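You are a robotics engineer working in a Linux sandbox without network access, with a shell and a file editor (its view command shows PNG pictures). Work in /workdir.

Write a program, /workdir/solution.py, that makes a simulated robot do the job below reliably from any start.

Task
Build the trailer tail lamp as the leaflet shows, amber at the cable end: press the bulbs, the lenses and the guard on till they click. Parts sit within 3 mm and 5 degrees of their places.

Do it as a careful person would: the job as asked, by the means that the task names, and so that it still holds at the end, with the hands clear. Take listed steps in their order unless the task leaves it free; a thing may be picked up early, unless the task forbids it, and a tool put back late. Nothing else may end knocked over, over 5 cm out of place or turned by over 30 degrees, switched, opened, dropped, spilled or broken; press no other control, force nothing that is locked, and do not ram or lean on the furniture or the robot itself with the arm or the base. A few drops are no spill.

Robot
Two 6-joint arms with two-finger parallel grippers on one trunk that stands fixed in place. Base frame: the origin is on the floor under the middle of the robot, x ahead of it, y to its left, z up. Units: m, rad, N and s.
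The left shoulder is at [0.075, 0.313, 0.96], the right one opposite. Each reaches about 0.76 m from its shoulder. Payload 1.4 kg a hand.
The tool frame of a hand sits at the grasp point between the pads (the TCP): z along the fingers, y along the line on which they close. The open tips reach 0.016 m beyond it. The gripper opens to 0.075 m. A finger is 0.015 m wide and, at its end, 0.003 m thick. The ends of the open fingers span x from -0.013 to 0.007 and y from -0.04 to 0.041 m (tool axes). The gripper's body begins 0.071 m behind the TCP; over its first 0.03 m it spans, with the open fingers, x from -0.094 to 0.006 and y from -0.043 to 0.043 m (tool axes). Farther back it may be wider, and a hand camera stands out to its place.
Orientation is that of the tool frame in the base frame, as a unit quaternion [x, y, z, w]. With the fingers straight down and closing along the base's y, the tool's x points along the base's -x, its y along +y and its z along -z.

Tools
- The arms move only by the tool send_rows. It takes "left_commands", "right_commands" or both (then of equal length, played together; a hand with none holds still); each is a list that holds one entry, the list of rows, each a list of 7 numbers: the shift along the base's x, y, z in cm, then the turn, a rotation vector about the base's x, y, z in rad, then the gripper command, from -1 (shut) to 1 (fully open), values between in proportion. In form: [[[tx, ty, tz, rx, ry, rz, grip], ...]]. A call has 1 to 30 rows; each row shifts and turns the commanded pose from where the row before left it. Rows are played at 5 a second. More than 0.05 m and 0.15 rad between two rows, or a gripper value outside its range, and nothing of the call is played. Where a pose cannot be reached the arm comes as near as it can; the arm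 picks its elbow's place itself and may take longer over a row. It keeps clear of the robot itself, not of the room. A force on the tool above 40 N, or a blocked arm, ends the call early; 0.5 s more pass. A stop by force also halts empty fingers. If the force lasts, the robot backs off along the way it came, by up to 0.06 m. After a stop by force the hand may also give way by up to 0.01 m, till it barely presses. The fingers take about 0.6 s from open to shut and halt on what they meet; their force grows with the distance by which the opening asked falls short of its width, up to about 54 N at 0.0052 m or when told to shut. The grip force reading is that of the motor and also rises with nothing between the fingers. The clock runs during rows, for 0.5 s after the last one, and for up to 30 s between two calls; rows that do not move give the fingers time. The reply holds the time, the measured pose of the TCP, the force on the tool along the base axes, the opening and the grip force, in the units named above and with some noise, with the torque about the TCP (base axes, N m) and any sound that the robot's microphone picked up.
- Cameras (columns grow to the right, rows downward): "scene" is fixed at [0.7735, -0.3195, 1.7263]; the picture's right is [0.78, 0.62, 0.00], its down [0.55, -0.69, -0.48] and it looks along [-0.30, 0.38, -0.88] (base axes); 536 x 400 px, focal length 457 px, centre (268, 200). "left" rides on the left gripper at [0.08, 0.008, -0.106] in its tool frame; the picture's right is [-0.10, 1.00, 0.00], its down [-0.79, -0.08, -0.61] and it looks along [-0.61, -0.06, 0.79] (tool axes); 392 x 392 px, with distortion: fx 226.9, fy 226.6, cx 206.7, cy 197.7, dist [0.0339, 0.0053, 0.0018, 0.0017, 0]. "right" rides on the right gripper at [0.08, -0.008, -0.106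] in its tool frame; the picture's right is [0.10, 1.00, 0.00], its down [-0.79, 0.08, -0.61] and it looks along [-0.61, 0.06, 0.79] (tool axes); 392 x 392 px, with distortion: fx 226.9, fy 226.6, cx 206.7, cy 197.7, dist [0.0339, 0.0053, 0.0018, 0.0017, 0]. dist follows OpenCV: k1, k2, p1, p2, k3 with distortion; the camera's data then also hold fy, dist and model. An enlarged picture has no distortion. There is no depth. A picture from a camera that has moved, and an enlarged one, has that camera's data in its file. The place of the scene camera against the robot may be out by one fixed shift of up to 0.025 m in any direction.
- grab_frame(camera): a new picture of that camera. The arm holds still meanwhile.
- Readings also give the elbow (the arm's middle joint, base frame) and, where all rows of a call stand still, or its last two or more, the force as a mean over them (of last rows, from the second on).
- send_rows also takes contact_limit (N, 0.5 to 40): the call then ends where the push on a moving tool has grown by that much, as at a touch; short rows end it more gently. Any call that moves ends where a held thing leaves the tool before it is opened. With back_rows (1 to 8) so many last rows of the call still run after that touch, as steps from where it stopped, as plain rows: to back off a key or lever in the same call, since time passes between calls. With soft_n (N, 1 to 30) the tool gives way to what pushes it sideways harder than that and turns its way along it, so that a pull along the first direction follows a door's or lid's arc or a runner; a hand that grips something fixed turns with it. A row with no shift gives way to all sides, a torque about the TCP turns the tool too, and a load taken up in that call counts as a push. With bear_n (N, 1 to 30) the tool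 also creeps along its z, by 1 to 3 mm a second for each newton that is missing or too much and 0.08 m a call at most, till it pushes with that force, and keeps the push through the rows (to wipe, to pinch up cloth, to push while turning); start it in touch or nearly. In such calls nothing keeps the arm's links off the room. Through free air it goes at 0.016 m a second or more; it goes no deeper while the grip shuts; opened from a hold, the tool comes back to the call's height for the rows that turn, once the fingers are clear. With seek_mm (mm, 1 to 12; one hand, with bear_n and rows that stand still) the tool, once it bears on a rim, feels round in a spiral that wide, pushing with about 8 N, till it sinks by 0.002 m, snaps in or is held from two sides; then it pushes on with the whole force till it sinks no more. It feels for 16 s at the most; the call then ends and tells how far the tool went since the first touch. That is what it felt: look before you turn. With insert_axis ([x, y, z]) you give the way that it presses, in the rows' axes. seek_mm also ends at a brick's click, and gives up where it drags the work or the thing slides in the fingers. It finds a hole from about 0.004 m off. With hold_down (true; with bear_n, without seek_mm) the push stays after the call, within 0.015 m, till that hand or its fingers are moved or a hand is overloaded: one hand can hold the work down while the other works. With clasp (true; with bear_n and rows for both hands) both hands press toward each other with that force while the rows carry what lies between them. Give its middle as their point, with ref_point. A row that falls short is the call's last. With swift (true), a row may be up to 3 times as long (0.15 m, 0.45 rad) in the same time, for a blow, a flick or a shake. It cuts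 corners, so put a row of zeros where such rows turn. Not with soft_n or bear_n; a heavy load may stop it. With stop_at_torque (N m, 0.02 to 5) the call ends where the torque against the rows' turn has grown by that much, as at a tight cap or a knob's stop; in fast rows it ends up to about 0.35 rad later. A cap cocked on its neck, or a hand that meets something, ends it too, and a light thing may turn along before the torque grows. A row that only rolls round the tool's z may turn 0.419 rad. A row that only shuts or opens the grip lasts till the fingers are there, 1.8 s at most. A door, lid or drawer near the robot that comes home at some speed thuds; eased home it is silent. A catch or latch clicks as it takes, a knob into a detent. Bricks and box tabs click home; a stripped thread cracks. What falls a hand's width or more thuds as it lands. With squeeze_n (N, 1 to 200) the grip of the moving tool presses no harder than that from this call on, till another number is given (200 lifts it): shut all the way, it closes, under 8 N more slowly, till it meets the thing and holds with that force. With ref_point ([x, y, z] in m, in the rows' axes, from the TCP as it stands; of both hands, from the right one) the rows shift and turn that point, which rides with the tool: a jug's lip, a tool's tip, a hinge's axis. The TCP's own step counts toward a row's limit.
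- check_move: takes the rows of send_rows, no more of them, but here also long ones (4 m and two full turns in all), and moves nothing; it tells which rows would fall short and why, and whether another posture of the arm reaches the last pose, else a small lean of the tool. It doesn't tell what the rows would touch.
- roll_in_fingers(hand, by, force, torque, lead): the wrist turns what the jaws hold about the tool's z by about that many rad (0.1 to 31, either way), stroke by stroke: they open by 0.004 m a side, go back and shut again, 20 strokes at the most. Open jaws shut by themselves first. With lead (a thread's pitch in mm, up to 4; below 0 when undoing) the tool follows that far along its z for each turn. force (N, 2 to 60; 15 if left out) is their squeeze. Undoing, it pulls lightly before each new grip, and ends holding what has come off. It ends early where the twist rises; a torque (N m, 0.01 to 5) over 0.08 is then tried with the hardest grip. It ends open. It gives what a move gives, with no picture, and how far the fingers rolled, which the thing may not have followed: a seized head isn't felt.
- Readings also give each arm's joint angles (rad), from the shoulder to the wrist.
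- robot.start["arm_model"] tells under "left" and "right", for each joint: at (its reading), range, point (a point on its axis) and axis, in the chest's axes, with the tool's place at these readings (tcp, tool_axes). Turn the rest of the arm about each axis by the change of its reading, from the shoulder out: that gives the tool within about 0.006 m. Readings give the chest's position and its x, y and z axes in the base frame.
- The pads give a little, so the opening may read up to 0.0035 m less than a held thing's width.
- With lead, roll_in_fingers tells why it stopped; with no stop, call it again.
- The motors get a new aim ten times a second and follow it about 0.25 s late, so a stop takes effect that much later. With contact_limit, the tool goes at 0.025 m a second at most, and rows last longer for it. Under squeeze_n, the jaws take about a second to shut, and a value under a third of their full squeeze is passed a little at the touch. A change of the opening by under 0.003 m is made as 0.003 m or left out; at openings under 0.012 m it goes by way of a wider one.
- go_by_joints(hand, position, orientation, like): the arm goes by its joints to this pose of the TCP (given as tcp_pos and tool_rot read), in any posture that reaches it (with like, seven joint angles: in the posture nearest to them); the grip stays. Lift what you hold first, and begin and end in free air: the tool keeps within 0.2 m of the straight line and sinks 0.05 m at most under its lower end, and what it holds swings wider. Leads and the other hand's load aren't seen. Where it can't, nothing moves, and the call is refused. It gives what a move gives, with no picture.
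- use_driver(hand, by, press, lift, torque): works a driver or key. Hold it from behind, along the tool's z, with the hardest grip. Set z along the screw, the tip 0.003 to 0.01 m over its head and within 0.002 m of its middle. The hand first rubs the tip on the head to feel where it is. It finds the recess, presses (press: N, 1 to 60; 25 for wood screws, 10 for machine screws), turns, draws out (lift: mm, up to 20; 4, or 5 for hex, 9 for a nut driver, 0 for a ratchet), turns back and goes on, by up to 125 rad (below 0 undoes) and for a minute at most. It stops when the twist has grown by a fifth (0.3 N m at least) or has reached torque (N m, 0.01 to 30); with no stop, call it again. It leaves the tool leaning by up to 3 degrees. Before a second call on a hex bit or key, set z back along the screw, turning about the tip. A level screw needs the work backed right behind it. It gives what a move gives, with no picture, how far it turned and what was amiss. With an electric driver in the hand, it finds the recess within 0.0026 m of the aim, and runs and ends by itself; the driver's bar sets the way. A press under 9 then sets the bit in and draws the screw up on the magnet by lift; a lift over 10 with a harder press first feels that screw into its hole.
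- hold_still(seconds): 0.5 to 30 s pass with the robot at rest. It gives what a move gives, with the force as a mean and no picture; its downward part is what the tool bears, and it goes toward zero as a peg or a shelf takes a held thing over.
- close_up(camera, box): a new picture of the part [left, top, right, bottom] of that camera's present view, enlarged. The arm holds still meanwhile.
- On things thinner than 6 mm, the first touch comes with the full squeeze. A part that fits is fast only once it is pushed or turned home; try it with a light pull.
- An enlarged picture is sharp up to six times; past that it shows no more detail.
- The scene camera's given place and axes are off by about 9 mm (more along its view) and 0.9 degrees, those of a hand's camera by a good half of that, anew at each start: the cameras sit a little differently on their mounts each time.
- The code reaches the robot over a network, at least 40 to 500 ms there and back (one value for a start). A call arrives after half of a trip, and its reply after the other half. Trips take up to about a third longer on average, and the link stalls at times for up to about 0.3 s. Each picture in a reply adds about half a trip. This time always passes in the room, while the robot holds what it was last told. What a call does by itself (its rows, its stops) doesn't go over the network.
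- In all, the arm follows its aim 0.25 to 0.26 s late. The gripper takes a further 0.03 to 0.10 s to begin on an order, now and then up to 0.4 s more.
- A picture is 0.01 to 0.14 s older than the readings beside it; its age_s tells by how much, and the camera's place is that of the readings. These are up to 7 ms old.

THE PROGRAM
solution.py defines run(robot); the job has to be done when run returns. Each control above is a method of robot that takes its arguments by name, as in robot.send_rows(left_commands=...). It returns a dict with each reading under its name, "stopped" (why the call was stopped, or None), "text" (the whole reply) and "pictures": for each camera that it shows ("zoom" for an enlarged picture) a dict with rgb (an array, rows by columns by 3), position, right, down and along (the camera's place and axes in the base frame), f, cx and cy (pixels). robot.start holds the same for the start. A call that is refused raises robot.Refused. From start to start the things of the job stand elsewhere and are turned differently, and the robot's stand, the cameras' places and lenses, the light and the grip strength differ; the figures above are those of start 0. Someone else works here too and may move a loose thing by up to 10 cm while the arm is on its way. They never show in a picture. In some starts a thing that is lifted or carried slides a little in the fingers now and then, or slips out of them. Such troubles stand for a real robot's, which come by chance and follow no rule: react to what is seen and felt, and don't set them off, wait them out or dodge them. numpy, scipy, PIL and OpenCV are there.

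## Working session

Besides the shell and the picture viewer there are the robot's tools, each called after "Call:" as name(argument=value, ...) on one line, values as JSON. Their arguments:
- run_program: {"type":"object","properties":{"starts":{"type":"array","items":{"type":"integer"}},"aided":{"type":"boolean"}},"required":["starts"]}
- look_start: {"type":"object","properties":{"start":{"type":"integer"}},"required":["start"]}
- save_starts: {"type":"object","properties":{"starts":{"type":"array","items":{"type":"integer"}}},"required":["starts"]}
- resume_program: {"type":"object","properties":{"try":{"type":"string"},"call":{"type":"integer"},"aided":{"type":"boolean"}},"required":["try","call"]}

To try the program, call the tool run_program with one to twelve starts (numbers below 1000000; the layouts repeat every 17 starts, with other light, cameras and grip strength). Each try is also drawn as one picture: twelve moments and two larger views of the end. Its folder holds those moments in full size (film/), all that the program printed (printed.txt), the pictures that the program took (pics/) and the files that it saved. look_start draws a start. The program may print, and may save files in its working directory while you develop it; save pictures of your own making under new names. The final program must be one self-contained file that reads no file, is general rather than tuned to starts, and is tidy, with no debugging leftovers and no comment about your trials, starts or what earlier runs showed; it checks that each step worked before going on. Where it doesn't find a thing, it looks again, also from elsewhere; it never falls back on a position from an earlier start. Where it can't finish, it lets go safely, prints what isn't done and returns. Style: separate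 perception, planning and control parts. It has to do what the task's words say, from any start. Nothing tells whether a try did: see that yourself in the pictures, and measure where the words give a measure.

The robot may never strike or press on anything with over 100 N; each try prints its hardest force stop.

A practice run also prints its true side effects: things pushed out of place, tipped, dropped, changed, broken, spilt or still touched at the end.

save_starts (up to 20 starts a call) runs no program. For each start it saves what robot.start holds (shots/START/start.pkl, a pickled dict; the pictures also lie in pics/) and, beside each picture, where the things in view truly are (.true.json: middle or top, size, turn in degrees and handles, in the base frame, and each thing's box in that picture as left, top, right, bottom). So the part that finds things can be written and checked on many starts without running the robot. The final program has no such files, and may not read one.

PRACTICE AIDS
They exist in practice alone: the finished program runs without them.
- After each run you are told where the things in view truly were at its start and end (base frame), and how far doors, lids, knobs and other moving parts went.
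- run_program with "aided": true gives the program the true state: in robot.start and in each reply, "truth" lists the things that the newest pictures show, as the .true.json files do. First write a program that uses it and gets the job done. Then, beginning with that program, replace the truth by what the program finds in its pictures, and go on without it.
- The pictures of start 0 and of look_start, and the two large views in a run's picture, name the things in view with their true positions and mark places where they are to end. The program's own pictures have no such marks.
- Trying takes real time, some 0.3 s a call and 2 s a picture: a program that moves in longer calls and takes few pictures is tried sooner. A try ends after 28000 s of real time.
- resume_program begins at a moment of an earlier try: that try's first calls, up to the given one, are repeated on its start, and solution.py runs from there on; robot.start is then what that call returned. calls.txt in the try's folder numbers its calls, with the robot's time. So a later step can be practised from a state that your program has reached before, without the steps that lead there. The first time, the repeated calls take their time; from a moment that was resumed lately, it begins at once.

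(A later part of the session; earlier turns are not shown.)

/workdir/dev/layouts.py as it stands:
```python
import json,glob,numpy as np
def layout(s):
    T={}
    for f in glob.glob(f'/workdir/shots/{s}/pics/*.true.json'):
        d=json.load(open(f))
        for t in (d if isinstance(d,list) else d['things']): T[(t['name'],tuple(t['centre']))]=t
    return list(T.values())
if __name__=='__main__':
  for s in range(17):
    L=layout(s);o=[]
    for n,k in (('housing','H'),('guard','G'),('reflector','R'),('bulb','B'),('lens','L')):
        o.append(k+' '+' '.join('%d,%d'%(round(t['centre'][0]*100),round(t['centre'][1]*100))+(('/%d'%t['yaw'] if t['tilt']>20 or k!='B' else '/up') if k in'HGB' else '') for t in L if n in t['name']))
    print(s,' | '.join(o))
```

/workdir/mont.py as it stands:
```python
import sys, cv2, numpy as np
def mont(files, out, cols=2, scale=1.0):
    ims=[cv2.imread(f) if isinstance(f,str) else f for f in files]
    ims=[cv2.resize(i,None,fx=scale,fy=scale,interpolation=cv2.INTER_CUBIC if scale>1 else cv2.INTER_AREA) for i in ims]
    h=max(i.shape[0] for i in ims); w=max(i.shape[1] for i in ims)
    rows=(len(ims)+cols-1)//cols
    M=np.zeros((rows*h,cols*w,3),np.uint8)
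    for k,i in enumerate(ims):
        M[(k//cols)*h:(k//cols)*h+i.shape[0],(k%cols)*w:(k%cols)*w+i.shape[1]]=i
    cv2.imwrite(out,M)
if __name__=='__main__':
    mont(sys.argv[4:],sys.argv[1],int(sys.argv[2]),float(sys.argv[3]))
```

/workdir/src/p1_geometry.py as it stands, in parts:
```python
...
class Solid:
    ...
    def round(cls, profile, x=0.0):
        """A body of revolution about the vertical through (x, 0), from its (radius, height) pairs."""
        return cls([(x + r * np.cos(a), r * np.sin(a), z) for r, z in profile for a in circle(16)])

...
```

```bash
cd /workdir && cat src/p5c_fitter.py src/p6_job.py dev/trace.py dev/tr.sh dev/ed.py dev/logs.py dev/sh.py
```

```text
# ======================================================================================================
# Control, 3: handling the parts
# ======================================================================================================

FINGERTIPS = [(0, 0, FINGER[0, 0])]


class Fitter:
    """Brings one part after the other to its seat. Each step ends early if what it sees calls for a new plan."""
    MOST_STEPS, MOST_REPEATS = 40, 5
    APPROACH = 0.028        # the height above a grip at which the hand is lined up
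    HARDEST_PRESS = 33.0

    def __init__(self, scout):
        self.scout, self.bench, self.planner = scout, scout.bench, scout.planner
        self.move = None        # the last one begun
        self.placed = None      # the part that is on its seat but not yet known to be home

    @property
    def carrier(self):
        return next((arm for arm in self.scout.arms.values() if arm.load), None)

    def fit(self, shape, colour, x):
        """Fits a part at x along the housing; tells whether it is home."""
        method, setbacks, doubts = METHODS[shape], Counter(), 0
        seat, release = pose(at=(x, 0, method.seat)), pose(at=(x, 0, method.release))
        for _ in range(self.MOST_STEPS):
            try:
                if self.carrier:
                    self.deliver(self.carrier, seat, release)
                elif self.placed is None:
                    self.fetch(shape, colour, release)
                    doubts = 0
                elif doubts >= 2:
                    self.take_back()
                else:
                    home = self.press(seat) if method.presses else self.inspect(seat)
                    if home:
                        self.placed = None
                        return True
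                    doubts += home is not None
            except Setback as setback:
                self.recover(setback)
                setbacks[str(setback)] += 1
                if max(setbacks.values()) >= self.MOST_REPEATS:
                    break
        return False

    def recover(self, setback):
        print("Setback:", setback)
        arm = self.carrier
        if arm and arm.width < arm.load.hold.width - 0.004 and (arm.load.part.shape is not BULB or arm.width < 0.019):
            arm.load.part.pose = arm.tcp @ inverse(arm.load.tcp)
            self.bench.lose(arm.load.part)
            arm.load = None
        elif self.move:
            self.planner.failures.append((self.move.side, self.move.tcp))
        self.move = None

    def hover(self, move):
        """Takes the move's arm to its place above the work; None if it had to be calibrated instead."""
        arm = self.scout.arms[move.side]
        if not arm.model.ready:
            return self.scout.calibrate(arm)
        self.move = move
        self.scout.travel(arm, arm.model.joints(lifted(arm.model, move.tcp, RISE)))
        return arm

    def fetch(self, shape, colour, release):
        if not self.bench.stock(shape, colour) or any(part.shape is shape for part in self.bench.lost):
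            self.scout.hunt([shape, BLOCK] if shape is BULB else [shape])
            self.bench.lost = []
        parts = self.bench.stock(shape, colour)
        choice = self.planner.fetch(parts, self.bench.housing.pose @ release) if parts else None
        if choice is None:
            raise Setback(f"no {colour} {shape.name} can be taken")
        part, move = choice
        arm = self.hover(move)
        if arm:
            arm.open(move.hold.opening)
            tcp = self.line_up(arm, part, move)
            if tcp is not None:
                self.grasp(arm, part, move.hold, tcp)

    def line_up(self, arm, part, move):
        """Brings the open hand above a part, by eye. Gives the pose for the grip; None if the plan no longer fits."""
        planned, colour, aim = part.pose, part.colour, None
        for _ in range(4):
            seen = self.scout.look_at(arm, part)
            if seen is None:
                return self.bench.lose(part)
            part.pose, part.colour = at_rest(part.shape, seen.pose), seen.colour
            if np.greater(gap(planned, part.pose), (0.006, 0.12)).any() or seen.colour != colour:
                return None
            tcp = seen.pose @ inverse(planned) @ move.tcp
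            if aim is not None and gap(tcp, aim)[0] < 0.0015:
                break
            aim = tcp
            arm.settle(tcp, self.APPROACH, FINGERTIPS, 0.001)
        return tcp

    def grasp(self, arm, part, held, tcp):
        method = METHODS[part.shape]
        sideways, above = arm.lower(tcp, self.APPROACH, 0, FINGERTIPS)
        if sideways < 0.003 and above < 0.003:
            arm.send([shifted(arm.command, 0.004 * UP)])
            arm.shut(method.squeeze)
            if (0.02 if part.shape is BULB else held.width - 0.004) < arm.width < held.width + 0.003:
                self.bench.loose.remove(part)
                arm.load = Load(part, held, held.tcp @ inverse(tcp) @ arm.tcp, held in method.holds)
            else:
                arm.open(held.opening)
        arm.glide(tcp, 0.004, RISE)
        if arm.load is None:
            raise Setback(f"the fingers missed the {part.shape.name}")
        self.scout.look_in_hand(arm)

    def deliver(self, arm, seat, release):
        load, goal = arm.load, self.bench.housing.pose @ release
        if arm.width < 0.003:
            raise Setback(f"the {load.part.shape.name} is no longer in the hand")
        put = self.planner.put(arm.side, load.part, load.hold, goal)
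        if not load.firm or put.cost > Planner.RELAY + 2:
            relay = self.planner.lay_down(arm.side, load.part, load.hold, goal)
            if relay:
                return self.lay_down(relay)
        if put.cost == np.inf:
            raise Setback(f"there is no place to put the {load.part.shape.name}")
        self.insert(put, seat)

    def let_go(self, arm, tcp):
        """Opens the hand and takes it up from a working pose."""
        arm.relax()
        arm.open(arm.load.hold.opening)
        arm.load = None
        arm.glide(tcp, 0.004, RISE)

    def lay_down(self, move):
        arm = self.hover(move)
        self.scout.look_in_hand(arm)
        part, tcp = arm.load.part, move.part @ arm.load.tcp
        if np.greater(gap(tcp, move.tcp), (0.006, 0.2)).any():
            return
        arm.settle(tcp, 0.015, FINGERTIPS, 0.002)
        arm.lower(tcp, 0.015, -0.001, FINGERTIPS)
        part.pose = at_rest(part.shape, move.part)
        self.bench.loose.append(part)
        self.let_go(arm, tcp)

    def insert(self, move, seat):
        place = inverse(self.bench.housing.pose) @ move.part
        arm = self.hover(move)
        housing = self.scout.look_at_housing(arm)
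        if housing is None:
            return
        self.scout.look_in_hand(arm)
        part, tcp = arm.load.part, housing @ place @ arm.load.tcp
        if np.greater(gap(tcp, move.tcp), (0.01, 0.2)).any():
            return
        method, feet = METHODS[part.shape], apply(inverse(arm.load.tcp), part.shape.feet)
        entry = method.entry - method.release
        arm.settle(tcp, entry, feet, 0.0012 if part.shape is GUARD else 0.0007)
        self.clicks = self.heard()
        if arm.lower(tcp, entry, 0, feet)[1] > 0.0025:
            arm.glide(tcp, 0, RISE)
            raise Setback(f"the {part.shape.name} did not go into its seat")
        self.placed, part.pose = part, self.bench.housing.pose @ seat
        self.bench.fitted.append((part, seat))
        self.let_go(arm, tcp)

    def heard(self):
        return sum(arm.clicks for arm in self.scout.arms.values())

    def inspect(self, seat):
        """Whether the placed part is seen to sit on its seat; None if the housing had to be found anew."""
        arm = self.scout.arms[self.move.side] if self.move else next(a for a in self.scout.arms.values() if a.model.ready)
        housing = self.scout.look_at_housing(arm)
        if housing is None:
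            return None
        seen = self.scout.look_at(arm, self.placed, 0.008)
        return seen is not None and gap(seen.pose, housing @ seat)[0] < 0.005

    def press(self, seat):
        """Presses on the placed part with shut fingers. Whether it clicked; None if nothing was pressed."""
        if self.heard() > self.clicks:
            return True
        move = self.planner.press(self.placed)
        if move is None:
            raise Setback(f"no hand can press the {self.placed.shape.name}")
        place = inverse(self.bench.housing.pose) @ move.tcp
        arm = self.hover(move)
        housing = arm and self.scout.look_at_housing(arm)
        if housing is None:
            return None
        tcp, depth = housing @ place, 0.0
        arm.shut(40)
        arm.settle(tcp, 0.014, FINGERTIPS, 0.0008)
        arm.glide(tcp, 0.014, 0)
        while (self.heard() == self.clicks and depth < 0.08 and arm.force[2] < self.HARDEST_PRESS
               and arm.miss(tcp, FINGERTIPS)[1] > -0.008):
            arm.send([shifted(arm.command, -UP * step) for step in (0.003, 0.006)])
            depth += 0.006
        arm.glide(tcp, -depth, 0, step=0.01)
        arm.glide(tcp, 0.004, RISE, step=0.008)
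        return self.heard() > self.clicks

    def take_back(self):
        """Counts a part that will not go home as loose again, to be taken and put anew."""
        self.bench.fitted.pop()
        self.bench.loose.append(self.placed)
        self.placed = None

    def finish(self):
        """Lays down what is still held and takes both hands clear."""
        if self.carrier:
            arm = self.carrier
            move = self.planner.lay_down(arm.side, arm.load.part, arm.load.hold, self.bench.housing.pose)
            if move:
                self.lay_down(move)
        for arm in self.scout.arms.values():
            self.scout.park(arm)


# ======================================================================================================
# The job
# ======================================================================================================

# The leaflet's steps, each with its parts' colours and places from the cable end on.
STEPS = [(REFLECTOR, [("", x) for x in Housing.WELLS]),
         (BULB, list(zip(("amber", "clear", "clear", "clear"), Housing.WELLS))),
         (LENS, list(zip(("amber", "red", "red", "clear"), Housing.WELLS))),
         (GUARD, [("", 0.0)])]


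def persist(step, tries=3):
    """Takes a step till it meets no setback; tells whether it came to that."""
    for _ in range(tries):
        try:
            step()
            return True
        except Setback as setback:
            print("Setback:", setback)
    return False


def run(robot):
    scout = Scout(robot)
    fitter = Fitter(scout)
    to_do = [(shape, colour, x) for shape, parts in STEPS for colour, x in parts]
    if persist(scout.survey):
        persist(lambda: scout.hunt([shape for shape, _ in STOCK]))
        while to_do and fitter.fit(*to_do[0]):
            to_do.pop(0)
    persist(fitter.finish)
    if to_do:
        print("Not done:", ", ".join(f"{colour} {shape.name}".strip() for shape, colour, _ in to_do))
    else:
        print("The lamp is built.")


# ---------------------------------------------------------------- development tracing
import pickle as _pickle, time as _time
np.set_printoptions(precision=3, suppress=True, linewidth=200)
_LOG = []; _S = {}; _T0 = _time.time()
class _Budget(Exception): pass
def _mm(v): return np.round(np.asarray(v, float) * 1000, 1)
def _say(*a):
    open('trace.txt', 'a').write('%4d ' % _S['robot'].n + ' '.join(map(str, a)) + '\n')
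class _Spy:
    def __init__(s, r): s.r = r; s.start = r.start; s.Refused = r.Refused; s.n = 0; s.truth = r.start.get('truth'); s.last = r.start
    def __getattr__(s, name):
        f = getattr(s.r, name)
        def call(**kw):
            if s.n > 1500 or _time.time() - _T0 > 3600: raise _Budget()
            r = f(**kw); s.n += 1; s.last = r if 'time_s' in r else s.last
            if 'truth' in r: s.truth = r['truth']
            odd = [l[:260] for l in r['text'].splitlines() if not l.startswith(('left_', 'right_', 'chest', 'time_s', 'truth', 'right joints allow', 'left joints allow')) and l.strip()]
            if odd and (name == 'send_rows' or 'heard' in r): _say('      TEXT', odd[:4])
            return r
        return call
def _wrap(cls, name, before=None, after=None):
    f = getattr(cls, name)
    def g(*a, **k):
        if before: before(*a, **k)
        r = f(*a, **k)
        if after: after(r, *a, **k)
        return r
    setattr(cls, name, g)
def _desc(mv):
    return mv and '%s cost %.1f tilt %d az %d at %s w %.0f' % (mv.side, mv.cost, np.degrees(np.arcsin(-mv.tcp[2, 0])), np.degrees(heading(-mv.tcp[:3, 0])), _mm(mv.part[:3, 3]).round(), mv.hold.width * 1000)
def _things(b): return ' '.join('%s%s%.2f(%d,%d)' % (t.shape.name[:3], t.colour[:1], t.quality, *(t.pose[:2, 3] * 1000)) for t in b.loose)
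_best_fit = best_fit
def best_fit(view, shape, starts, reach, spread, solids=(), finest=0.001):
    fit = _best_fit(view, shape, starts, reach, spread, solids, finest)
    if not _S.get('quiet'):
        m = starts[len(starts) // 2]
        _say('    fit', shape.name, 'sup %.2f q %.2f' % (fit.support, fit.quality), _mm(fit.pose[:3, 3] - m[:3, 3]), _mm(rot_log(fit.pose[:3, :3] @ m[:3, :3].T)).round(), 'creep %.1f' % (1000 * gap(view.given, forward(view.arm.side, _S['scout'].arms[view.arm.side].q) @ view.arm.given_mount)[0]))
        _LOG.append(dict(call=_S['robot'].n, cam=view.arm.side, eye=view.pose, q=view.q, shape=shape.name, starts=starts, reach=reach, spread=spread, finest=finest, fit=fit.pose, support=fit.support,
                         blinds=[(s.points, s.planes) for s in view.blinds], things=[(t.shape.name, t.pose) for t in _S['scout'].bench.things()], truth=_S['robot'].truth,
                         held=_S['scout'].arms[view.arm.side].load is not None, tcp=_S['scout'].arms[view.arm.side].tcp))
    return fit
def _quiet(f):
    def g(*a, **k):
        _S['quiet'] = 1; t = _time.process_time()
        try: return f(*a, **k)
        finally: _S['quiet'] = 0; _S['cpu'] = _time.process_time() - t
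    return g
_find_housing = _quiet(find_housing); Bench.search = _quiet(Bench.search)
def find_housing(view, centre, radius):
    fit = _find_housing(view, centre, radius)
    _say('  find_housing', fit and ('%.2f' % fit.quality, _mm(fit.pose[:3, 3]), round(np.degrees(heading(fit.pose[:3, 0])), 1)), 'cpu %.0f' % _S['cpu'])
    return fit
def _searched(r, b, view, centre, radius, solids):
    _say('  search', _mm(centre).round(), _things(b), '| miss', [a.name + c for a, c in b.missing()], 'cpu %.0f' % _S['cpu'])
    _LOG.append(dict(call=_S['robot'].n, search=centre, cam=view.arm.side if view.arm else 'scene', eye=view.pose, blinds=[(s.points, s.planes) for s in view.blinds], things=[(t.shape.name, t.pose) for t in b.things()], truth=_S['robot'].truth))
_wrap(Bench, 'search', after=_searched)
_wrap(Scout, 'calibrate', lambda s, a: _say('CALIBRATE', a.side), lambda r, s, a: _say('  model', a.model.agreeing(), len(a.model.sightings), _mm(a.model.x).round()))
_wrap(Scout, 'look_in_hand', after=lambda r, s, a: _say('    in hand', _mm(untwist(inverse(a.load.hold.tcp) @ a.load.tcp))))
_wrap(Fitter, 'fit', lambda s, shape, c, x: _say('=== FIT', shape.name, c, x, 't=%d' % _S['robot'].last['time_s']))
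_wrap(Fitter, 'recover', lambda s, e: _say('!!! SETBACK', e))
_wrap(Bench, 'lose', lambda s, p: _say('!!! LOST', p.shape.name, _mm(p.pose[:3, 3])))
_wrap(Fitter, 'take_back', lambda s: _say('!!! TAKE BACK'))
_wrap(Fitter, 'inspect', after=lambda r, s, seat: _say('  inspect', r))
_wrap(Planner, 'fetch', after=lambda r, *a: _say(' FETCH', r and _desc(r[1])))
_wrap(Planner, 'put', after=lambda r, *a: _say(' PUT', _desc(r)))
_wrap(Planner, 'lay_down', after=lambda r, *a: _say(' LAY', _desc(r)))
_wrap(Planner, 'press', after=lambda r, *a: _say(' PRESS', _desc(r)))
_wrap(Arm, 'shut', after=lambda r, a, s: _say('    shut', _mm(a.width)))
def _missed(r, a, tcp, points): _S.setdefault('miss', []).append('%.1f/%.1f' % (r[0] * 1000, r[1] * 1000) + ('(%.0f,%.0f,%.0fN)' % tuple(a.force) if np.linalg.norm(a.force) > 6 else ''))
_wrap(Arm, 'miss', after=_missed)
_say0 = _say
def _say(*a):
    if _S.get('miss'): _say0('    miss', *_S.pop('miss'))
    _say0(*a)
_wrap(Arm, 'lower', lambda *a: _S.setdefault('miss', []).append('v'))
_wrap(Arm, 'settle', after=lambda *a: _S['miss'].append('|'))
_wrap(Scout, '__init__', after=lambda r, s, robot: _S.update(scout=s))
_run = run
def run(robot):
    _S['robot'] = _Spy(robot)
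    try: _run(_S['robot'])
    except _Budget: print('BUDGET')
    finally:
        _say('END t=%d cpu=%d' % (_S['robot'].last['time_s'], _time.process_time())); _pickle.dump(_LOG, open('log.pkl', 'wb'))
#!/bin/bash
# tr.sh run from to : compact trace
awk -v a=${2:-0} -v b=${3:-99999} '$1>=a && $1<=b' /workdir/runs/$1/trace.txt | sed -E 's/ +/ /g; s/np.float64//; s/array//; s/ creep [0-9.]+//; s/\[ /[/g; s/\. / /g; s/\.\]/]/g; s/(search \[[^]]*\]).*\| miss/\1 miss/' | uniq | cut -c1-${W:-170}
def sub(f,a,b):
    f='/workdir/src/'+f if '/' not in f else f
    s=open(f).read();assert s.count(a)==1,(f,a,s.count(a));open(f,'w').write(s.replace(a,b))
def between(f,a,b,new):
    "replace from the start of a up to (not including) b"
    f='/workdir/src/'+f if '/' not in f else f
    s=open(f).read();assert s.count(a)==1,(f,a,s.count(a));i=s.index(a);j=s.index(b,i) if b else len(s);open(f,'w').write(s[:i]+new+s[j:])
from lib import *
import json
def pic(run,n):
    f=glob.glob(f'/workdir/runs/{run}/pics/{n:03d}_*.json')[0]
    d=json.load(open(f));d['rgb']=cv2.imread(f[:-4]+'png')[...,::-1];return d
_idx={}
def numbers(run):
    "call number -> picture number"
    if run not in _idx:
        p=sorted({int(os.path.basename(f).split('_')[0]) for f in glob.glob(f'/workdir/runs/{run}/pics/*.json')}-{0})
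        c=[int(l.split()[0]) for l in open(f'/workdir/runs/{run}/calls.txt') if l.split()[-1] in('close_up','grab_frame')]
        _idx[run]=dict(zip(c,p))
    return _idx[run]
SH={s.name:s for s in (HOUSING,BLOCK,LEAFLET,REFLECTOR,LENS,BULB,GUARD)}
def view_at(run,e,tiles=None):
    N=numbers(run);tiles=tiles or (1 if 'search' not in e else 9 if e['cam']=='scene' else 4)
    if e['call'] not in N: return None
    ps=[pic(run,N[e['call']-k]) for k in range(tiles)][::-1]
    v=View(stitch(ps) if tiles>1 else ps[0]);v.locate(e['eye']);v.blinds=[Solid(*b) for b in e['blinds']];return v
def solids_at(e,but=None):
    return [s for n,m in e['things'] if not(n==e.get('shape') and gap(m,e['fit'])[0]<.02) for s in Thing(SH[n],m).solids]
"sh.py run cols scale call... : pictures of these calls with fits drawn"
from logs import *
run=sys.argv[1];L=load(run);ims=[]
for c in sys.argv[4:]:
    r=run
    if ':' in c: r,c=c.split(':');L=load(r)
    es=[e for e in L if e['call']==int(c)]
    if not es: im=pic(r,numbers(r)[int(c)])['rgb'][...,::-1].copy()
    else:
        e=es[-1];v=view_at(r,e);k=2 if v.size[0]<500 else 1
        if 'search' in e:
            im=draw(v,None,None,k)
            for n,m in e['things']: draw(v,SH[n],m,k,im=im)
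        else: im=draw(v,SH[e['shape']],e['fit'],k,solids=solids_at(e) if not e['held'] or e['shape']=='housing' else ())
    im=cv2.resize(im,(784,784*im.shape[0]//im.shape[1]),interpolation=cv2.INTER_AREA);cv2.putText(im,c,(8,30),0,1,(0,255,255),2);ims.append(im)
mont(ims,'/workdir/v/a.png',int(sys.argv[2]),float(sys.argv[3]))
```

```bash
cd /workdir && ls runs/021* && ls runs/021/ | head; for d in runs/021*; do echo $d; done; cat dev/lib.py; python3 dev/layouts.py | head -40
```

```text
runs/021_start17:
calls.txt
film
film.png
log.pkl
pics
printed.txt
solution.py
trace.txt

runs/021_start20:
calls.txt
film
film.png
log.pkl
pics
printed.txt
solution.py
trace.txt

runs/021_start25:
calls.txt
film
film.png
log.pkl
pics
printed.txt
solution.py
trace.txt

runs/021_start26:
calls.txt
film
film.png
log.pkl
pics
printed.txt
solution.py
trace.txt
runs/021_start17
runs/021_start20
runs/021_start25
runs/021_start26
import glob,pickle,sys,os,time
for _f in sorted(glob.glob('/workdir/src/p*.py')): exec(compile(open(_f).read(),_f,'exec'))
np.set_printoptions(precision=4,suppress=True,linewidth=170)
def thing(truth,name): return [t for t in truth if name in t['name']]
def true_housing(truth):
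    h=thing(truth,'housing')[0];return on_bench(*h['centre'][:2],np.radians(h['yaw']))@pose(at=[.02,0,0])
def draw(view,shape,m,k=2,col=(0,255,0),im=None,solids=()):
    if im is None: im=cv2.resize((255*(view.rgb[...,::-1]/255.)**.8).astype(np.uint8),None,fx=k,fy=k,interpolation=cv2.INTER_CUBIC)
    if shape is not None:
        for u in outline_in(view,shape,m,solids)[1]: cv2.circle(im,tuple(np.round(((u+.5)*k-.5)*16).astype(int)),14,col,-1,cv2.LINE_AA,4)
    return im
sys.path.insert(0,'/workdir')
from mont import mont
def load(run): return pickle.load(open(f'/workdir/runs/{run}/log.pkl','rb'))
def view_of(e):
    if e['cam']=='scene': return View(e['pic'])
    M=ArmModel(e['cam'],e['mount']);M.adopt(e['x'])
    return View(e['pic'],M,e['q'],[s.placed(inverse(M.mount)) for s in hand_solids(e['width'],.002)])
def nearest(truth,name,p): return min(thing(truth,name),key=lambda t:np.linalg.norm(np.array(t['centre'])-p))
def lying_bulb(c,az,tilt=np.radians(79)):
    "globe centre pose for a bulb with middle c whose cap points to az"
    R=rot_z(az)@rot_y(-tilt);return pose(R,np.array(c)+R[:,2]*.008)
def top_view(v,m,xs,ys,z,k=2000,gam=.7):
    X,Y=np.meshgrid(np.arange(*xs,1/k),np.arange(*ys,1/k));px=v.project(apply(m,np.stack([X,Y,z+0*X],-1))).astype(np.float32)
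    im=cv2.remap(v.rgb[...,::-1].copy(),px[...,0],px[...,1],cv2.INTER_CUBIC);im=(255*(im/255.)**gam).astype(np.uint8)
    for x in np.arange(np.ceil(xs[0]*50),xs[1]*50)/50:
        for y in np.arange(np.ceil(ys[0]*50),ys[1]*50)/50: cv2.circle(im,(int((x-xs[0])*k),int((y-ys[0])*k)),1,(0,255,0) if abs(x)>1e-6 and abs(y)>1e-6 else (0,0,255),-1)
    return im
def survey_data(s):
    f=glob.glob(f'/workdir/runs/01[56]_start{s}/log.pkl')[0];d=pickle.load(open(f,'rb'))
    from layouts import layout
    d['layout']=layout(s%17);return d
0 H 45,15/-47 | G 54,21/143 | R 52,49 28,59 41,36 35,42 | B 36,3/163 27,19/-65 39,-2/-113 30,8/131 | L 64,-17 74,-7 65,-5 68,6
1 H 38,-26/-90 | G 50,-30/94 | R 61,-3 50,18 38,2 55,4 | B 22,-31/55 29,-16/-170 25,-44/-70 20,-22/89 | L 27,-53 39,-64 40,-54 53,-52
2 H 46,3/-39 | G 55,10/-45 | R 50,25 27,23 40,34 20,41 | B 35,-14/-71 24,-3/-76 51,-18/163 40,-3/37 | L 66,-34 79,-14 64,-14 70,5
3 H 44,-33/-89 | G 54,-39/-88 | R 42,-6 64,-26 64,-5 59,-14 | B 28,-33/-18 30,-13/143 34,-52/-44 26,-26/89 | L 31,-58 62,-70 47,-60 61,-60
4 H 38,-28/-84 | G 52,-19/-80 | R 50,16 37,-6 47,4 56,8 | B 20,-31/155 24,-7/108 24,-43/-65 21,-26/114 | L 32,-56 49,-56 52,-40 62,-47
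5 H 43,-26/-90 | G 58,-21/-112 | R 46,12 48,-1 57,6 30,-7 | B 36,-33/-26 36,-19/-16 32,-46/-63 26,-24/-143 | L 37,-63 51,-50 40,-51 63,-53
6 H 45,-28/-90 | G 58,-28/105 | R 54,6 38,11 46,8 29,-2 | B 32,-31/up 35,-24/-152 31,-46/174 32,-25/up | L 35,-61 57,-68 46,-62 59,-51
7 H 38,-26/-90 | G 52,-32/80 | R 19,-33 48,0 64,-3 58,-10 | B 26,-31/up 30,-21/-115 30,-41/-149 26,-25/up | L 28,-54 59,-64 49,-61 60,-52
8 H 38,24/-90 | G 49,27/90 | R 19,29 46,51 57,39 45,60 | B 26,19/up 30,31/-66 31,12/-8 26,25/up | L 44,-14 63,-18 48,5 60,-9
9 H 45,9/-94 | G 57,10/-82 | R 32,25 60,32 46,40 52,32 | B 26,1/-110 25,16/-169 33,-13/-126 26,-5/-132 | L 43,-27 57,-37 45,-18 61,-12
10 H 39,-24/-89 | G 50,-29/-87 | R 59,-30 28,-12 44,-1 56,4 | B 30,-30/-30 31,-19/135 32,-46/135 26,-25/up | L 38,-61 39,-71 48,-53 65,-48
11 H 39,-29/-85 | G 55,-32/-104 | R 34,-6 52,10 34,5 55,-10 | B 22,-33/62 26,-20/up 27,-47/154 21,-28/-130 | L 32,-67 47,-65 26,-58 42,-56
12 H 39,9/-49 | G 49,14/-42 | R 28,50 41,34 61,16 34,40 | B 33,-3/up 19,15/-108 43,-12/-73 26,9/33 | L 65,-29 77,-20 51,-16 57,-7
13 H 50,-16/-92 | G 62,-12/-95 | R 69,8 51,22 52,7 61,16 | B 32,-21/-107 40,-3/100 41,-34/91 36,-15/up | L 39,-53 51,-56 49,-42 69,-44
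14 H 46,10/-49 | G 56,18/-44 | R 44,45 31,29 40,36 23,34 | B 36,-7/122 22,13/-168 44,-7/up 28,-1/-113 | L 61,-17 74,-18 63,-8 72,3
15 H 41,7/144 | G 54,12/-48 | R 42,30 21,28 27,47 30,34 | B 35,-14/-101 18,7/146 56,-12/170 26,-5/-113 | L 64,-15 69,-25 53,-19 71,-10
16 H 39,7/-48 | G 49,12/-50 | R 20,9 49,25 21,35 27,29 | B 30,-8/-117 25,2/117 50,-14/-138 27,-4/-95 | L 64,-25 74,-21 59,-9 69,-4ls: cannot access 'runs/021/': No such file or directory
```

```bash
cd /workdir && W=420 dev/tr.sh 021_start26 225 999; grep -n -i "press\|snap" runs/012*/printed.txt runs/014*/printed.txt | head -40
```

```text
 225 fit bulb sup 0.77 q 0.82 [-2.1 -1.1 -3.1] [-3 2 9]
 227 miss 0.7/0.9 |
 227 fit bulb sup 0.77 q 0.83 [0.2 0.3 -2.3] [-1 1 2]
 230 miss v 0.3/-0.2 0.3/-0.2
 230 shut 22.7
 232 fit bulb sup 0.82 q 0.85 [-1.3 0.4 0.7] [-26 26 21]
 232 in hand [0.6 -0.3 1.3 -9.1 -34.1 20.9]
 232 PUT left cost 0.0 tilt 50 az -93 at [470 185 794] w 24
 235 fit housing sup 0.68 q 0.52 [-0.1 -0.7 -0.5] [-3 -11 -2]
 236 fit bulb sup 0.84 q 0.84 [0.1 0.9 0.3] [-11 6 -4]
 236 in hand [0.1 -0.4 2.2 -14.9 -22.7 22.4]
 249 miss 1.5/1.2 2.0/1.2 1.4/-0.7 0.9/-1.0 1.4/1.5 0.3/-1.7 | v 0.4/1.9 0.4/1.9 0.5/1.9(0,1,6N) 0.5/1.7(-0,2,6N)
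 249 PRESS left cost 0.1 tilt 8 az -93 at [470 185 786] w 0
 251 fit housing sup 0.70 q 0.44 [0.8 1.4 0.5] [0 -7 3]
 252 shut 0.0
 271 miss 5.1/11.3 1.4/-0.9 0.8/-0.5 | 0.6/0.6 0.4/0.4 1.0/-0.0(3,-1,7N) 1.3/-0.4(1,-1,11N) 2.8/-0.7(-1,1,12N) 3.7/-1.2(-1,0,14N) 4.0/-1.5(-2,1,17N) 4.3/-1.7(-3,1,20N) 4.3/-1.9(-2,0,23N) 4.3/-2.2(-4,0,25N) 4.7/-2.6(-4,0,29N) 3.9/-5.0(-5,0,30N) 3.5/-7.1(-7,2,31N)
 271 PRESS left cost 0.1 tilt 8 az -93 at [470 186 786] w 0
 273 fit housing sup 0.79 q 0.38 [0.1 -0 0.9] [-2 -5 -4]
 274 shut 0.0
 293 miss 7.4/14.4 0.8/0.4 | 1.3/1.2 1.0/0.1 1.0/-0.3(2,-1,8N) 0.7/-0.6(-1,0,10N) 0.4/-0.9(-4,1,12N) 2.6/-1.3(-2,1,15N) 3.3/-1.5(-2,1,18N) 3.7/-1.8(-3,1,20N) 4.3/-2.1(-2,-0,23N) 3.9/-2.5(-6,2,25N) 4.1/-2.7(-6,3,26N) 4.3/-4.1(-5,0,29N) 3.7/-7.1(-6,1,30N) 3.6/-7.4(-7,0,32N)
 293 !!! TAKE BACK
 293 FETCH None
 293 !!! SETBACK no amber bulb can be taken
 293 FETCH None
 293 !!! SETBACK no amber bulb can be taken
 293 FETCH None
 293 !!! SETBACK no amber bulb can be taken
 293 FETCH None
 293 !!! SETBACK no amber bulb can be taken
 293 FETCH None
 293 !!! SETBACK no amber bulb can be taken
 295 END t=660 cpu=33
runs/012_start8/printed.txt:50:      TEXT 112 ['heard: snap'] ["left joints allow a turn about the tool's z of", 'heard']
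runs/012_start8/printed.txt:84:      TEXT 172 ['heard: snap'] ["left joints allow a turn about the tool's z of", 'heard']
runs/014_start8/printed.txt:29:      TEXT 70 ['heard: snap'] ["left joints allow a turn about the tool's z of", 'heard']
runs/014_start8/printed.txt:64:      TEXT 128 ['heard: snap'] ["left joints allow a turn about the tool's z of", 'heard']
```

```bash
cd /workdir && ls runs | tr '\n' ' '; sed -n 235,300p runs/021_start26/calls.txt | tr '\n' ';'
```

```text
002_start0 003_start0 004_start0 004_start1 004_start9 005_start9 006_start9 007_start1 008_start1 009_start9 010_start9 011_start8 012_start8 013_start8 014_start8 015_start17 015_start18 015_start19 015_start20 015_start21 015_start22 015_start23 015_start24 015_start25 016_start26 016_start27 016_start28 016_start29 016_start30 016_start31 016_start32 016_start33 017_start17 017_start20 017_start25 017_start26 018_start17 018_start20 018_start25 018_start26 019_start20 019_start26 020_start43 020_start60 021_start17 021_start20 021_start25 021_start26 235 548.8 s grab_frame;236 549.0 s close_up;237 552.3 s send_rows;238 555.5 s send_rows;239 558.6 s send_rows;240 561.8 s send_rows;241 565.0 s send_rows;242 568.2 s send_rows;243 570.4 s send_rows;244 572.0 s send_rows;245 573.6 s send_rows;246 575.2 s send_rows;247 576.5 s send_rows;248 577.5 s send_rows;249 581.5 s send_rows;250 585.8 s send_rows;251 585.9 s grab_frame;252 587.6 s send_rows;253 590.8 s send_rows;254 594.0 s send_rows;255 597.1 s send_rows;256 599.3 s send_rows;257 600.3 s send_rows;258 601.3 s send_rows;259 602.3 s send_rows;260 603.3 s send_rows;261 604.3 s send_rows;262 605.2 s send_rows;263 606.2 s send_rows;264 607.2 s send_rows;265 608.4 s send_rows;266 609.4 s send_rows;267 610.3 s send_rows;268 611.4 s send_rows;269 612.3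 s send_rows;270 615.3 s send_rows;271 618.1 s send_rows;272 620.8 s send_rows;273 620.9 s grab_frame;274 621.8 s send_rows;275 625.0 s send_rows;276 628.1 s send_rows;277 630.4 s send_rows;278 631.3 s send_rows;279 632.3 s send_rows;280 633.3 s send_rows;281 634.3 s send_rows;282 635.3 s send_rows;283 636.3 s send_rows;284 637.3 s send_rows;285 638.2 s send_rows;286 639.2 s send_rows;287 640.2 s send_rows;288 641.2 s send_rows;289 642.2 s send_rows;290 643.2 s send_rows;291 644.2 s send_rows;292 647.4 s send_rows;293 650.2 s send_rows;294 658.0 s send_rows;295 660.0 s send_rows;
```

```bash
cd /workdir && sed -n 25,90p runs/012_start8/printed.txt | cut -c1-220; echo ------; sed -n 15,70p runs/014_start8/printed.txt | cut -c1-220
```

```text
   hover (array([-102.,   -1.,   58.]), 1) housing moved [0. 0. 0.]
     down [-1.1  0.8 12.3] [ 0.7 -0.7  1.8] 23.2
     down [-0.9  0.9  8.9] [-2.  -0.5  2.2] 23.2
     down [-0.6  1.1  6.2] [-0.3 -0.5  1.9] 23.2
     down [0.6 0.9 5. ] [-2.2 -1.   2.7] 23.2
     down [0.7 0.7 2.3] [1.3 0.  2.9] 23.2
     down [0.8 0.7 1.9] [0.3 0.  2.3] 23.2
     down [0.6 0.7 1.4] [-2.7 -1.3  4.9] 23.2
     down [0.6 0.7 1.3] [-1.7 -1.6  7.1] 23.2
     down [0.6 0.7 1.3] [-2.9 -0.6  8.8] 23.2
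     down [0.6 0.7 1.2] [-3.1 -1.6 10.1] 23.2
     down [0.6 0.7 1.1] [-1.8 -0.8 12.3] 23.2
     down [0.7 0.7 0.8] [-3.8 -0.4 13.8] 23.2
     down [0.7 0.8 0.7] [-4.2 -1.5 15.8] 23.2
     down [0.7 0.8 0.6] [-5.6 -0.9 18.4] 23.2
   down (array([-102.,   -1.,   43.]), 2) housing moved [0. 0. 0.]
   after (array([-102.,    0.,   39.]), 0) housing moved [0. 0. 0.]
   arrive [-0.   2.   1.1] [-0.2  1.1 -0.1] [-0.3 -0.1 -0.9]
     poke [-0.4 -0.3  3. ] [-0.2  0.2  2.9]
     poke [-0.  -0.3 -1.7] [-3.9 -0.6  2.6]
     poke [-0.1 -0.3 -1.9] [0.4 0.5 5.5]
     poke [-0.  -0.3 -1.9] [0.9 0.8 8.3]
     poke [ 0.2 -0.3 -2.1] [-0.5  0.3  9.7]
     poke [ 0.3 -0.3 -2.3] [-1.2  1.1 13.2]
     poke [ 0.3 -0.8 -2.6] [ 1.1  1.1 16.6]
      TEXT 112 ['heard: snap'] ["left joints allow a turn about the tool's z of", 'heard']
     poke [-0.  -0.7 -3.7] [ 0.5 -0.1 18.6]
     poke [-0.2 -0.5 -4. ] [-0.2  0.5 21.9]
     poke [-0.2 -0.5 -4.1] [-2.   0.4 23.8]
     poke [-0.  -0.5 -4.1] [-2.9  0.1 27. ]
     poke [-0.3 -0.5 -5. ] [-2.4 -0.2 27.9]
     poke [-1.3 -0.6 -7.1] [-1.8  0.2 31.5]
   poked (array([-102.,    0.,   38.]), 0) housing moved [0. 0. 0.]
   pre 0.7887128754313851 0.7475728155339806 [-0.6  0.4  0.8]
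   arrive [-0.7  1.9 -0.7] [ 0.3 -0.3  0.2]
   relaxed [-0.7  0.2  0.3]
closed tcp [263.7 248.6 782.1] w 23.2 F [ 2.14 -0.25 -0.9 ] g 15.2 stop None
   held 0.9759036144578314 [ -0.5  -0.1   0.5  -3.7 -23.7   0. ] sd [0.1 0.3 0.4 6.1 5.  1. ]
   housing 0.7605633802816901 [ 0.2  0.6 -0.  -1.1 -2.5  0.1]
   held 0.963855421686747 [-0.1  0.2  0.1 -1.4 -5.3  0. ] sd [0.1 0.3 0.4 6.3 4.9 1. ]
   arrive [ 0.4 -4.3  0.7] [0.9 0.8 0.2] [-0.5  1.  -0.1] [0.1 0.9 0.3] [1.3 0.8 0.7] [-0.1  0.9 -0.3]
   hover (array([-35.,   1.,  53.]), 1) housing moved [0. 0. 0.]
     down [-0.8  1.  11.6] [-0.2  0.4  2.4] 23.2
     down [-0.3  1.   8.8] [ 0.  -0.1  2. ] 23.2
     down [-0.2  1.   7. ] [1.1 0.8 2.4] 23.2
     down [-0.4  1.   2.9] [1.9 0.1 1.8] 23.2
     down [-0.5  0.9  0.9] [0.4 0.3 3. ] 23.2
     down [-0.5  0.9  0.8] [-0.7  0.4  4.6] 23.2
     down [-0.5  0.9  0.8] [-0.4  0.1  6.8] 23.2
   down (array([-34.,   0.,  39.]), 1) housing moved [0. 0. 0.]
   after (array([-34.,   0.,  39.]), 0) housing moved [0. 0. 0.]
   arrive [-0.2  0.   0.2]
     poke [-0.7  0.1  2.7] [0.2 0.9 2. ]
     poke [-0.7  0.1 -1.7] [1.4 0.5 2.5]
     poke [-0.5  0.1 -1.9] [0.2 0.5 5.5]
     poke [-0.4  0.1 -2. ] [0.3 0.5 8.1]
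     poke [-0.3  0.  -2.3] [-0.1  1.9  9.6]
     poke [-0.1 -0.  -2.5] [-0.3 -0.4 13.2]
     poke [-0.1 -0.  -2.6] [-0.1  1.  14.8]
      TEXT 172 ['heard: snap'] ["left joints allow a turn about the tool's z of", 'heard']
     poke [-0.3  0.1 -3.7] [-1.   0.3 17.2]
     poke [-0.3  0.1 -3.9] [-1.2  0.3 20.5]
     poke [-0.1  0.1 -4. ] [-1.4  0.9 23.6]
     poke [-0.2  0.1 -4.2] [-3.   0.6 26.2]
     poke [-0.5  0.1 -4.8] [-3.   1.9 29.2]
     poke [-1.6  0.3 -7.3] [-3.2  0.7 30.6]
------
     down [-0.2 -0.2  3.2] [ 0.3 -0.1  1.8] 55.2
     down [ 0.5 -0.3  2.5] [-0.7  0.2  3.6] 55.2
     down [ 0.4 -0.2  2.2] [-1.4  0.2  6. ] 55.2
     down [ 0.6 -0.2  2.1] [-3.  -1.1  9.1] 55.2
   down (array([-34.,   1.,  46.]), 1) housing moved [0. 0. 0.]
   after (array([-34.,   0.,  46.]), 0) housing moved [0. 0. 0.]
   arrive [ 1.  -0.1  0.8]
     poke [0.3 0.2 3.5] [-1.6 -1.   2.6]
     poke [ 0.4  0.2 -0.6] [ 0.1 -1.7  4.1]
     poke [ 0.3  0.3 -1. ] [ 0.2 -1.3  6.8]
     poke [ 0.4  0.3 -1.1] [ 1.3 -0.2  8.9]
     poke [ 0.6  0.3 -1.2] [ 1.   0.  10.4]
     poke [ 0.6  0.3 -1.4] [ 0.7 -0.4 12.9]
     poke [ 0.9  0.3 -1.5] [-0.1 -0.8 15.4]
      TEXT 70 ['heard: snap'] ["left joints allow a turn about the tool's z of", 'heard']
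     poke [ 0.7  0.2 -2.3] [-2.1  0.7 18.3]
   poked (array([-34.,   0.,  45.]), 0) housing moved [0. 0. 0.]
   pre 0.853138373731184 0.8666666666666667 [1.2 0.8 1.5]
   arrive [-0.1 -0.5  1. ]
   relaxed [-0.2 -0.5  1. ]
closed tcp [494.  269.4 809.3] w 5.6 F [-6.03 -0.04  0.07] g 34.0 stop None
   held 0.8633540372670807 [-0.5  0.4 -1.7  5.1 -0.4  9.2] sd [0.1 0.3 0.2 4.  2.5 1.7]
   housing 0.6563517915309446 [-0.5  0.7 -0.2  4.8 -0.1  1.8]
   held 0.8404907975460123 [-0.2 -0.3 -0.2 -1.1  4.6 -0.6] sd [0.1 0.3 0.2 3.5 2.1 1.4]
   arrive [ 1.   3.7 -1.7] [ 0.3 -0.2 -0.4]
   hover (array([ 0.,  1., 66.]), 0) housing moved [0. 0. 0.]
     down [ 0.6 -0.1 13.4] [0.6 0.2 0.2] 5.6
     down [ 0.2 -0.2 10.7] [ 0.5  0.5 -0.2] 5.6
     down [-0.2 -0.1  7.2] [0.3 0.2 0.5] 5.6
     down [-0.  -0.1  4.5] [0.6 0.  1.1] 5.6
     down [ 0.  -0.1  1.5] [0.  0.7 0.9] 5.6
     down [ 0.1 -0.1  0.5] [0.4 0.8 1.5] 5.6
     down [-0.1 -0.1 -0. ] [2.1 0.1 3.6] 5.6
     down [-0.2 -0.  -0.3] [1.9 1.1 5.4] 5.6
     down [-0.2 -0.  -0.3] [ 1.5 -0.3  7. ] 5.6
     down [-0.2 -0.  -0.5] [2.2 0.9 7.7] 5.6
     down [-0.3 -0.  -0.8] [ 1.8 -0.4 10.4] 5.6
     down [-0.2 -0.  -0.8] [ 2.7 -0.4 12. ] 5.6
   down (array([ 0.,  0., 50.]), 0) housing moved [0. 0. 0.]
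   after (array([ 0.,  0., 50.]), 0) housing moved [0. 0. 0.]
   arrive [0.3 0.8 3.3] [ 1.  -0.4  0.4] [-0.9  0.4 -1.2]
     poke [0.  0.1 3.4] [ 0.1 -0.1  2.3]
     poke [-1.   0.5 -2. ] [-1.4  0.5  2.1]
     poke [-0.7  0.2 -2.9] [0.6 0.4 4.9]
     poke [-0.5  0.1 -3.1] [ 0.5 -0.9  8.9]
     poke [-0.3 -0.2 -3.4] [ 2.9 -0.7 10.9]
     poke [ 0.   0.3 -3.4] [-0.1 -0.9 13.2]
     poke [ 0.3  0.7 -3.4] [-0.2 -0.7 15.7]
     poke [ 0.1  0.6 -3.7] [-0.8 -1.  17.9]
      TEXT 128 ['heard: snap'] ["left joints allow a turn about the tool's z of", 'heard']
     poke [-0.1  0.9 -4.9] [-1.2 -1.  21.5]
   poked (array([ 0.,  0., 49.]), 0) housing moved [0. 0. 0.]
```

```bash
cd /workdir && export OMP_NUM_THREADS=1 && cd dev && python3 sh.py 021_start26 2 0.75 235 236 251 273 && echo ok
```

```text
ok
```

View /workdir/v/a.png

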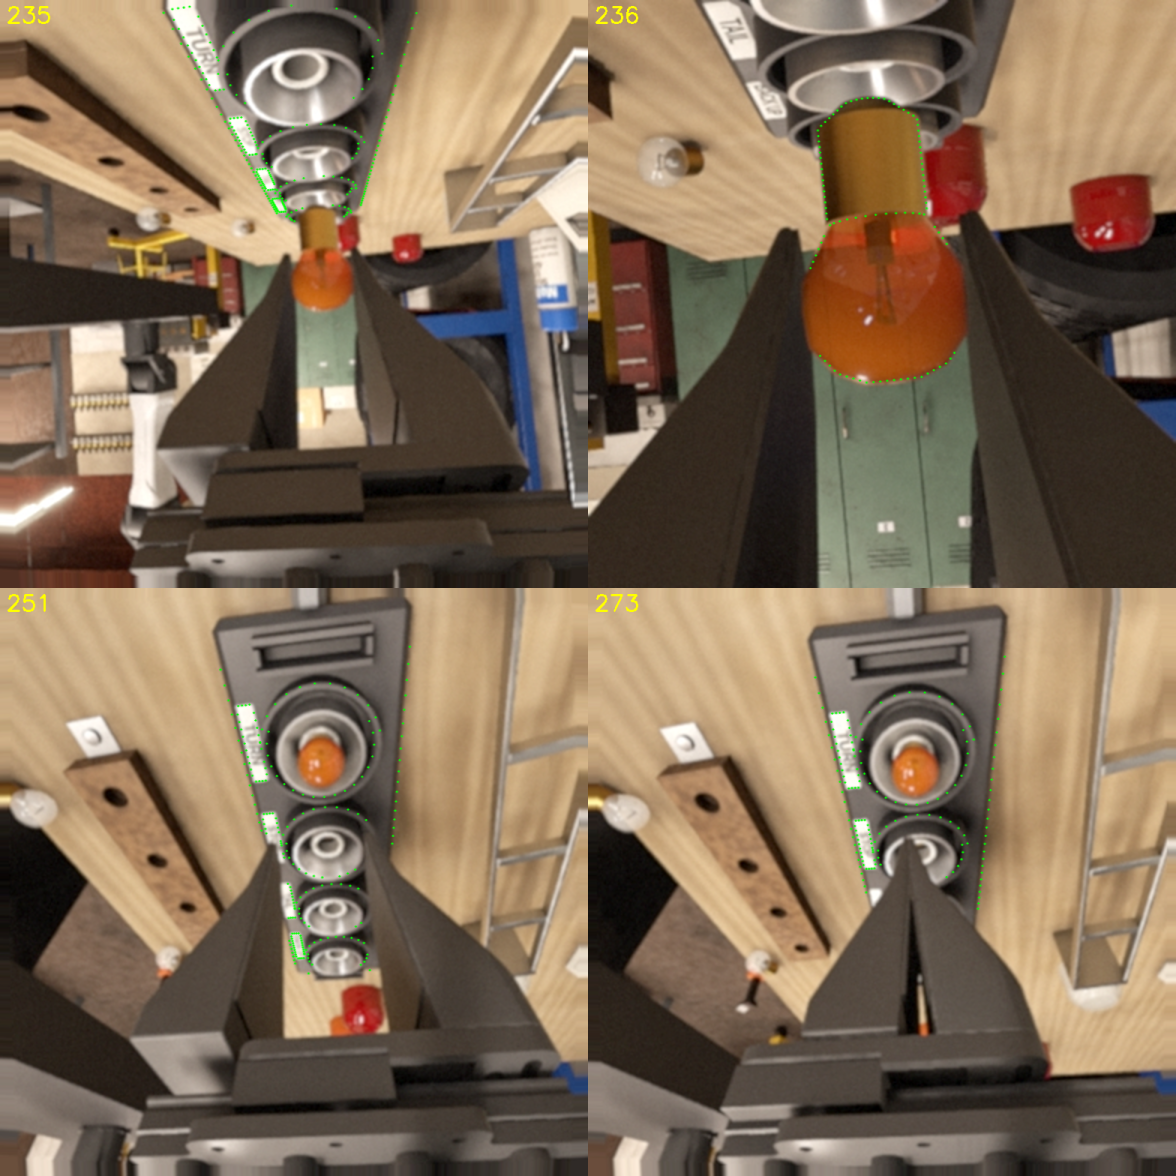

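```bash
cd /workdir && cat > solution.py <<'E'
import numpy as np
def run(robot):
    def show(r): print(np.round(np.array(r['left_tcp_pos'])*1000,1), r['left_contact_force'], r['left_wrist_torque'], r['left_joint angles'], r.get('heard'), r['stopped'])
    show(robot.start)
    robot.close_up(camera='left', box=[130,110,280,260])
    for k in range(8):
        r=robot.send_rows(left_commands=[[[0,0,-0.25,0,0,0,-1]]*2+[[0,0,0,0,0,0,-1]]*2]); show(r)
        if r['stopped'] or r.get('heard') or np.linalg.norm(r['left_contact_force'])>38: break
    robot.close_up(camera='left', box=[130,110,280,260])
    r=robot.send_rows(left_commands=[[[0,0,1,0,0,0,-1]]*14]); show(r)
    robot.close_up(camera='left', box=[100,40,300,240])
E
```

```text
(no output)
```

Call:
resume_program(try="021_start26", call=269, aided=true)

```text
start 26: the program ran to its end; ended at 619 s after 6 calls; force stops 1, the hardest at 40 N; side effects: none; picture: runs/022_start26/film.png
truly, at the start (base frame, m): tail lamp housing middle [0.446, 0.087, 0.757], turned -94.0 degrees; reflector middle [0.32, 0.251, 0.751], turned -35.0 degrees; reflector middle [0.602, 0.324, 0.751], turned -48.0 degrees; reflector middle [0.461, 0.396, 0.751], turned -17.0 degrees; reflector middle [0.525, 0.321, 0.751], turned -82.0 degrees; amber bulb middle [0.262, 0.012, 0.75], turned -110.0 degrees; amber lens middle [0.428, -0.269, 0.763], turned 174.0 degrees; clear bulb middle [0.246, 0.159, 0.75], turned -169.0 degrees; red lens middle [0.574, -0.367, 0.763], turned -102.0 degrees; clear bulb middle [0.33, -0.13, 0.75], turned -126.0 degrees; red lens middle [0.454, -0.182, 0.763], turned -7.0 degrees; clear bulb middle [0.257, -0.046, 0.75], turned -132.0 degrees; white lens middle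 [0.608, -0.118, 0.763], turned -36.0 degrees; stone guard middle [0.567, 0.097, 0.771], turned -82.0 degrees
truly, at the end (base frame, m): tail lamp housing middle [0.447, 0.087, 0.757], turned -94.0 degrees; reflector middle [0.453, 0.169, 0.769], turned -100.0 degrees; reflector middle [0.438, -0.034, 0.769], turned -135.0 degrees; reflector middle [0.447, 0.101, 0.769], turned -42.0 degrees; reflector middle [0.442, 0.034, 0.769], turned 135.0 degrees; amber bulb middle [0.453, 0.169, 0.779], turned 92.0 degrees; amber lens middle [0.428, -0.269, 0.763], turned 174.0 degrees; clear bulb middle [0.246, 0.159, 0.75], turned -169.0 degrees; red lens middle [0.574, -0.367, 0.763], turned -102.0 degrees; clear bulb middle [0.33, -0.13, 0.75], turned -126.0 degrees; red lens middle [0.454, -0.182, 0.763], turned -7.0 degrees; clear bulb middle [0.257, -0.046, 0.75], turned -132.0 degrees; white lens middle [0.608, -0.118, 0.763], turned -36.0 degrees; stone guard middle [0.567, 0.097, 0.771], turned -82.0 degrees; leaflet middle [0.791, 0.061, 0.873], turned -90.0 degrees
[456.1 166.2 807.6] [-9.3, 1.5, 32.7] [0.02, 0.09, -0.06] [0.393, 0.724, 0.0, 1.525, 0.86, 1.491, -1.246] None None
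[456.2 166.1 807.3] [-10.6, 2.0, 34.6] [0.01, 0.11, -0.06] [0.393, 0.724, 0.0, 1.525, 0.859, 1.491, -1.246] None None
[451.  169.8 815.8] [0.8, -0.6, 2.8] [0.08, 0.09, 0.02] [0.396, 0.709, 0.0, 1.517, 0.908, 1.504, -1.239] None stopped in row 3 (left hand): the force on the tool passed its limit at 40 N (the readings are from after the stop); the commanded pose is now the measured one
[455.6 166.9 937. ] [0.2, -0.1, -2.6] [0.0, -0.09, -0.04] [0.396, 0.63, 0.0, 1.155, 1.346, 1.501, -1.243] None None
```

```bash
cd /workdir && ls runs/022_start26/pics | tail -8; python3 -c "
import cv2,glob
from mont import mont
fs=sorted(glob.glob('runs/022_start26/pics/*zoom*.png'))[-3:]
print(fs)
mont([cv2.resize(cv2.imread(f),(600,600)) for f in fs],'/workdir/v/a.png',3,0.8)"
```

```text
310_zoom.json
310_zoom.png
313_zoom.json
313_zoom.png
315_zoom.json
315_zoom.png
['runs/022_start26/pics/310_zoom.png', 'runs/022_start26/pics/313_zoom.png', 'runs/022_start26/pics/315_zoom.png']
```

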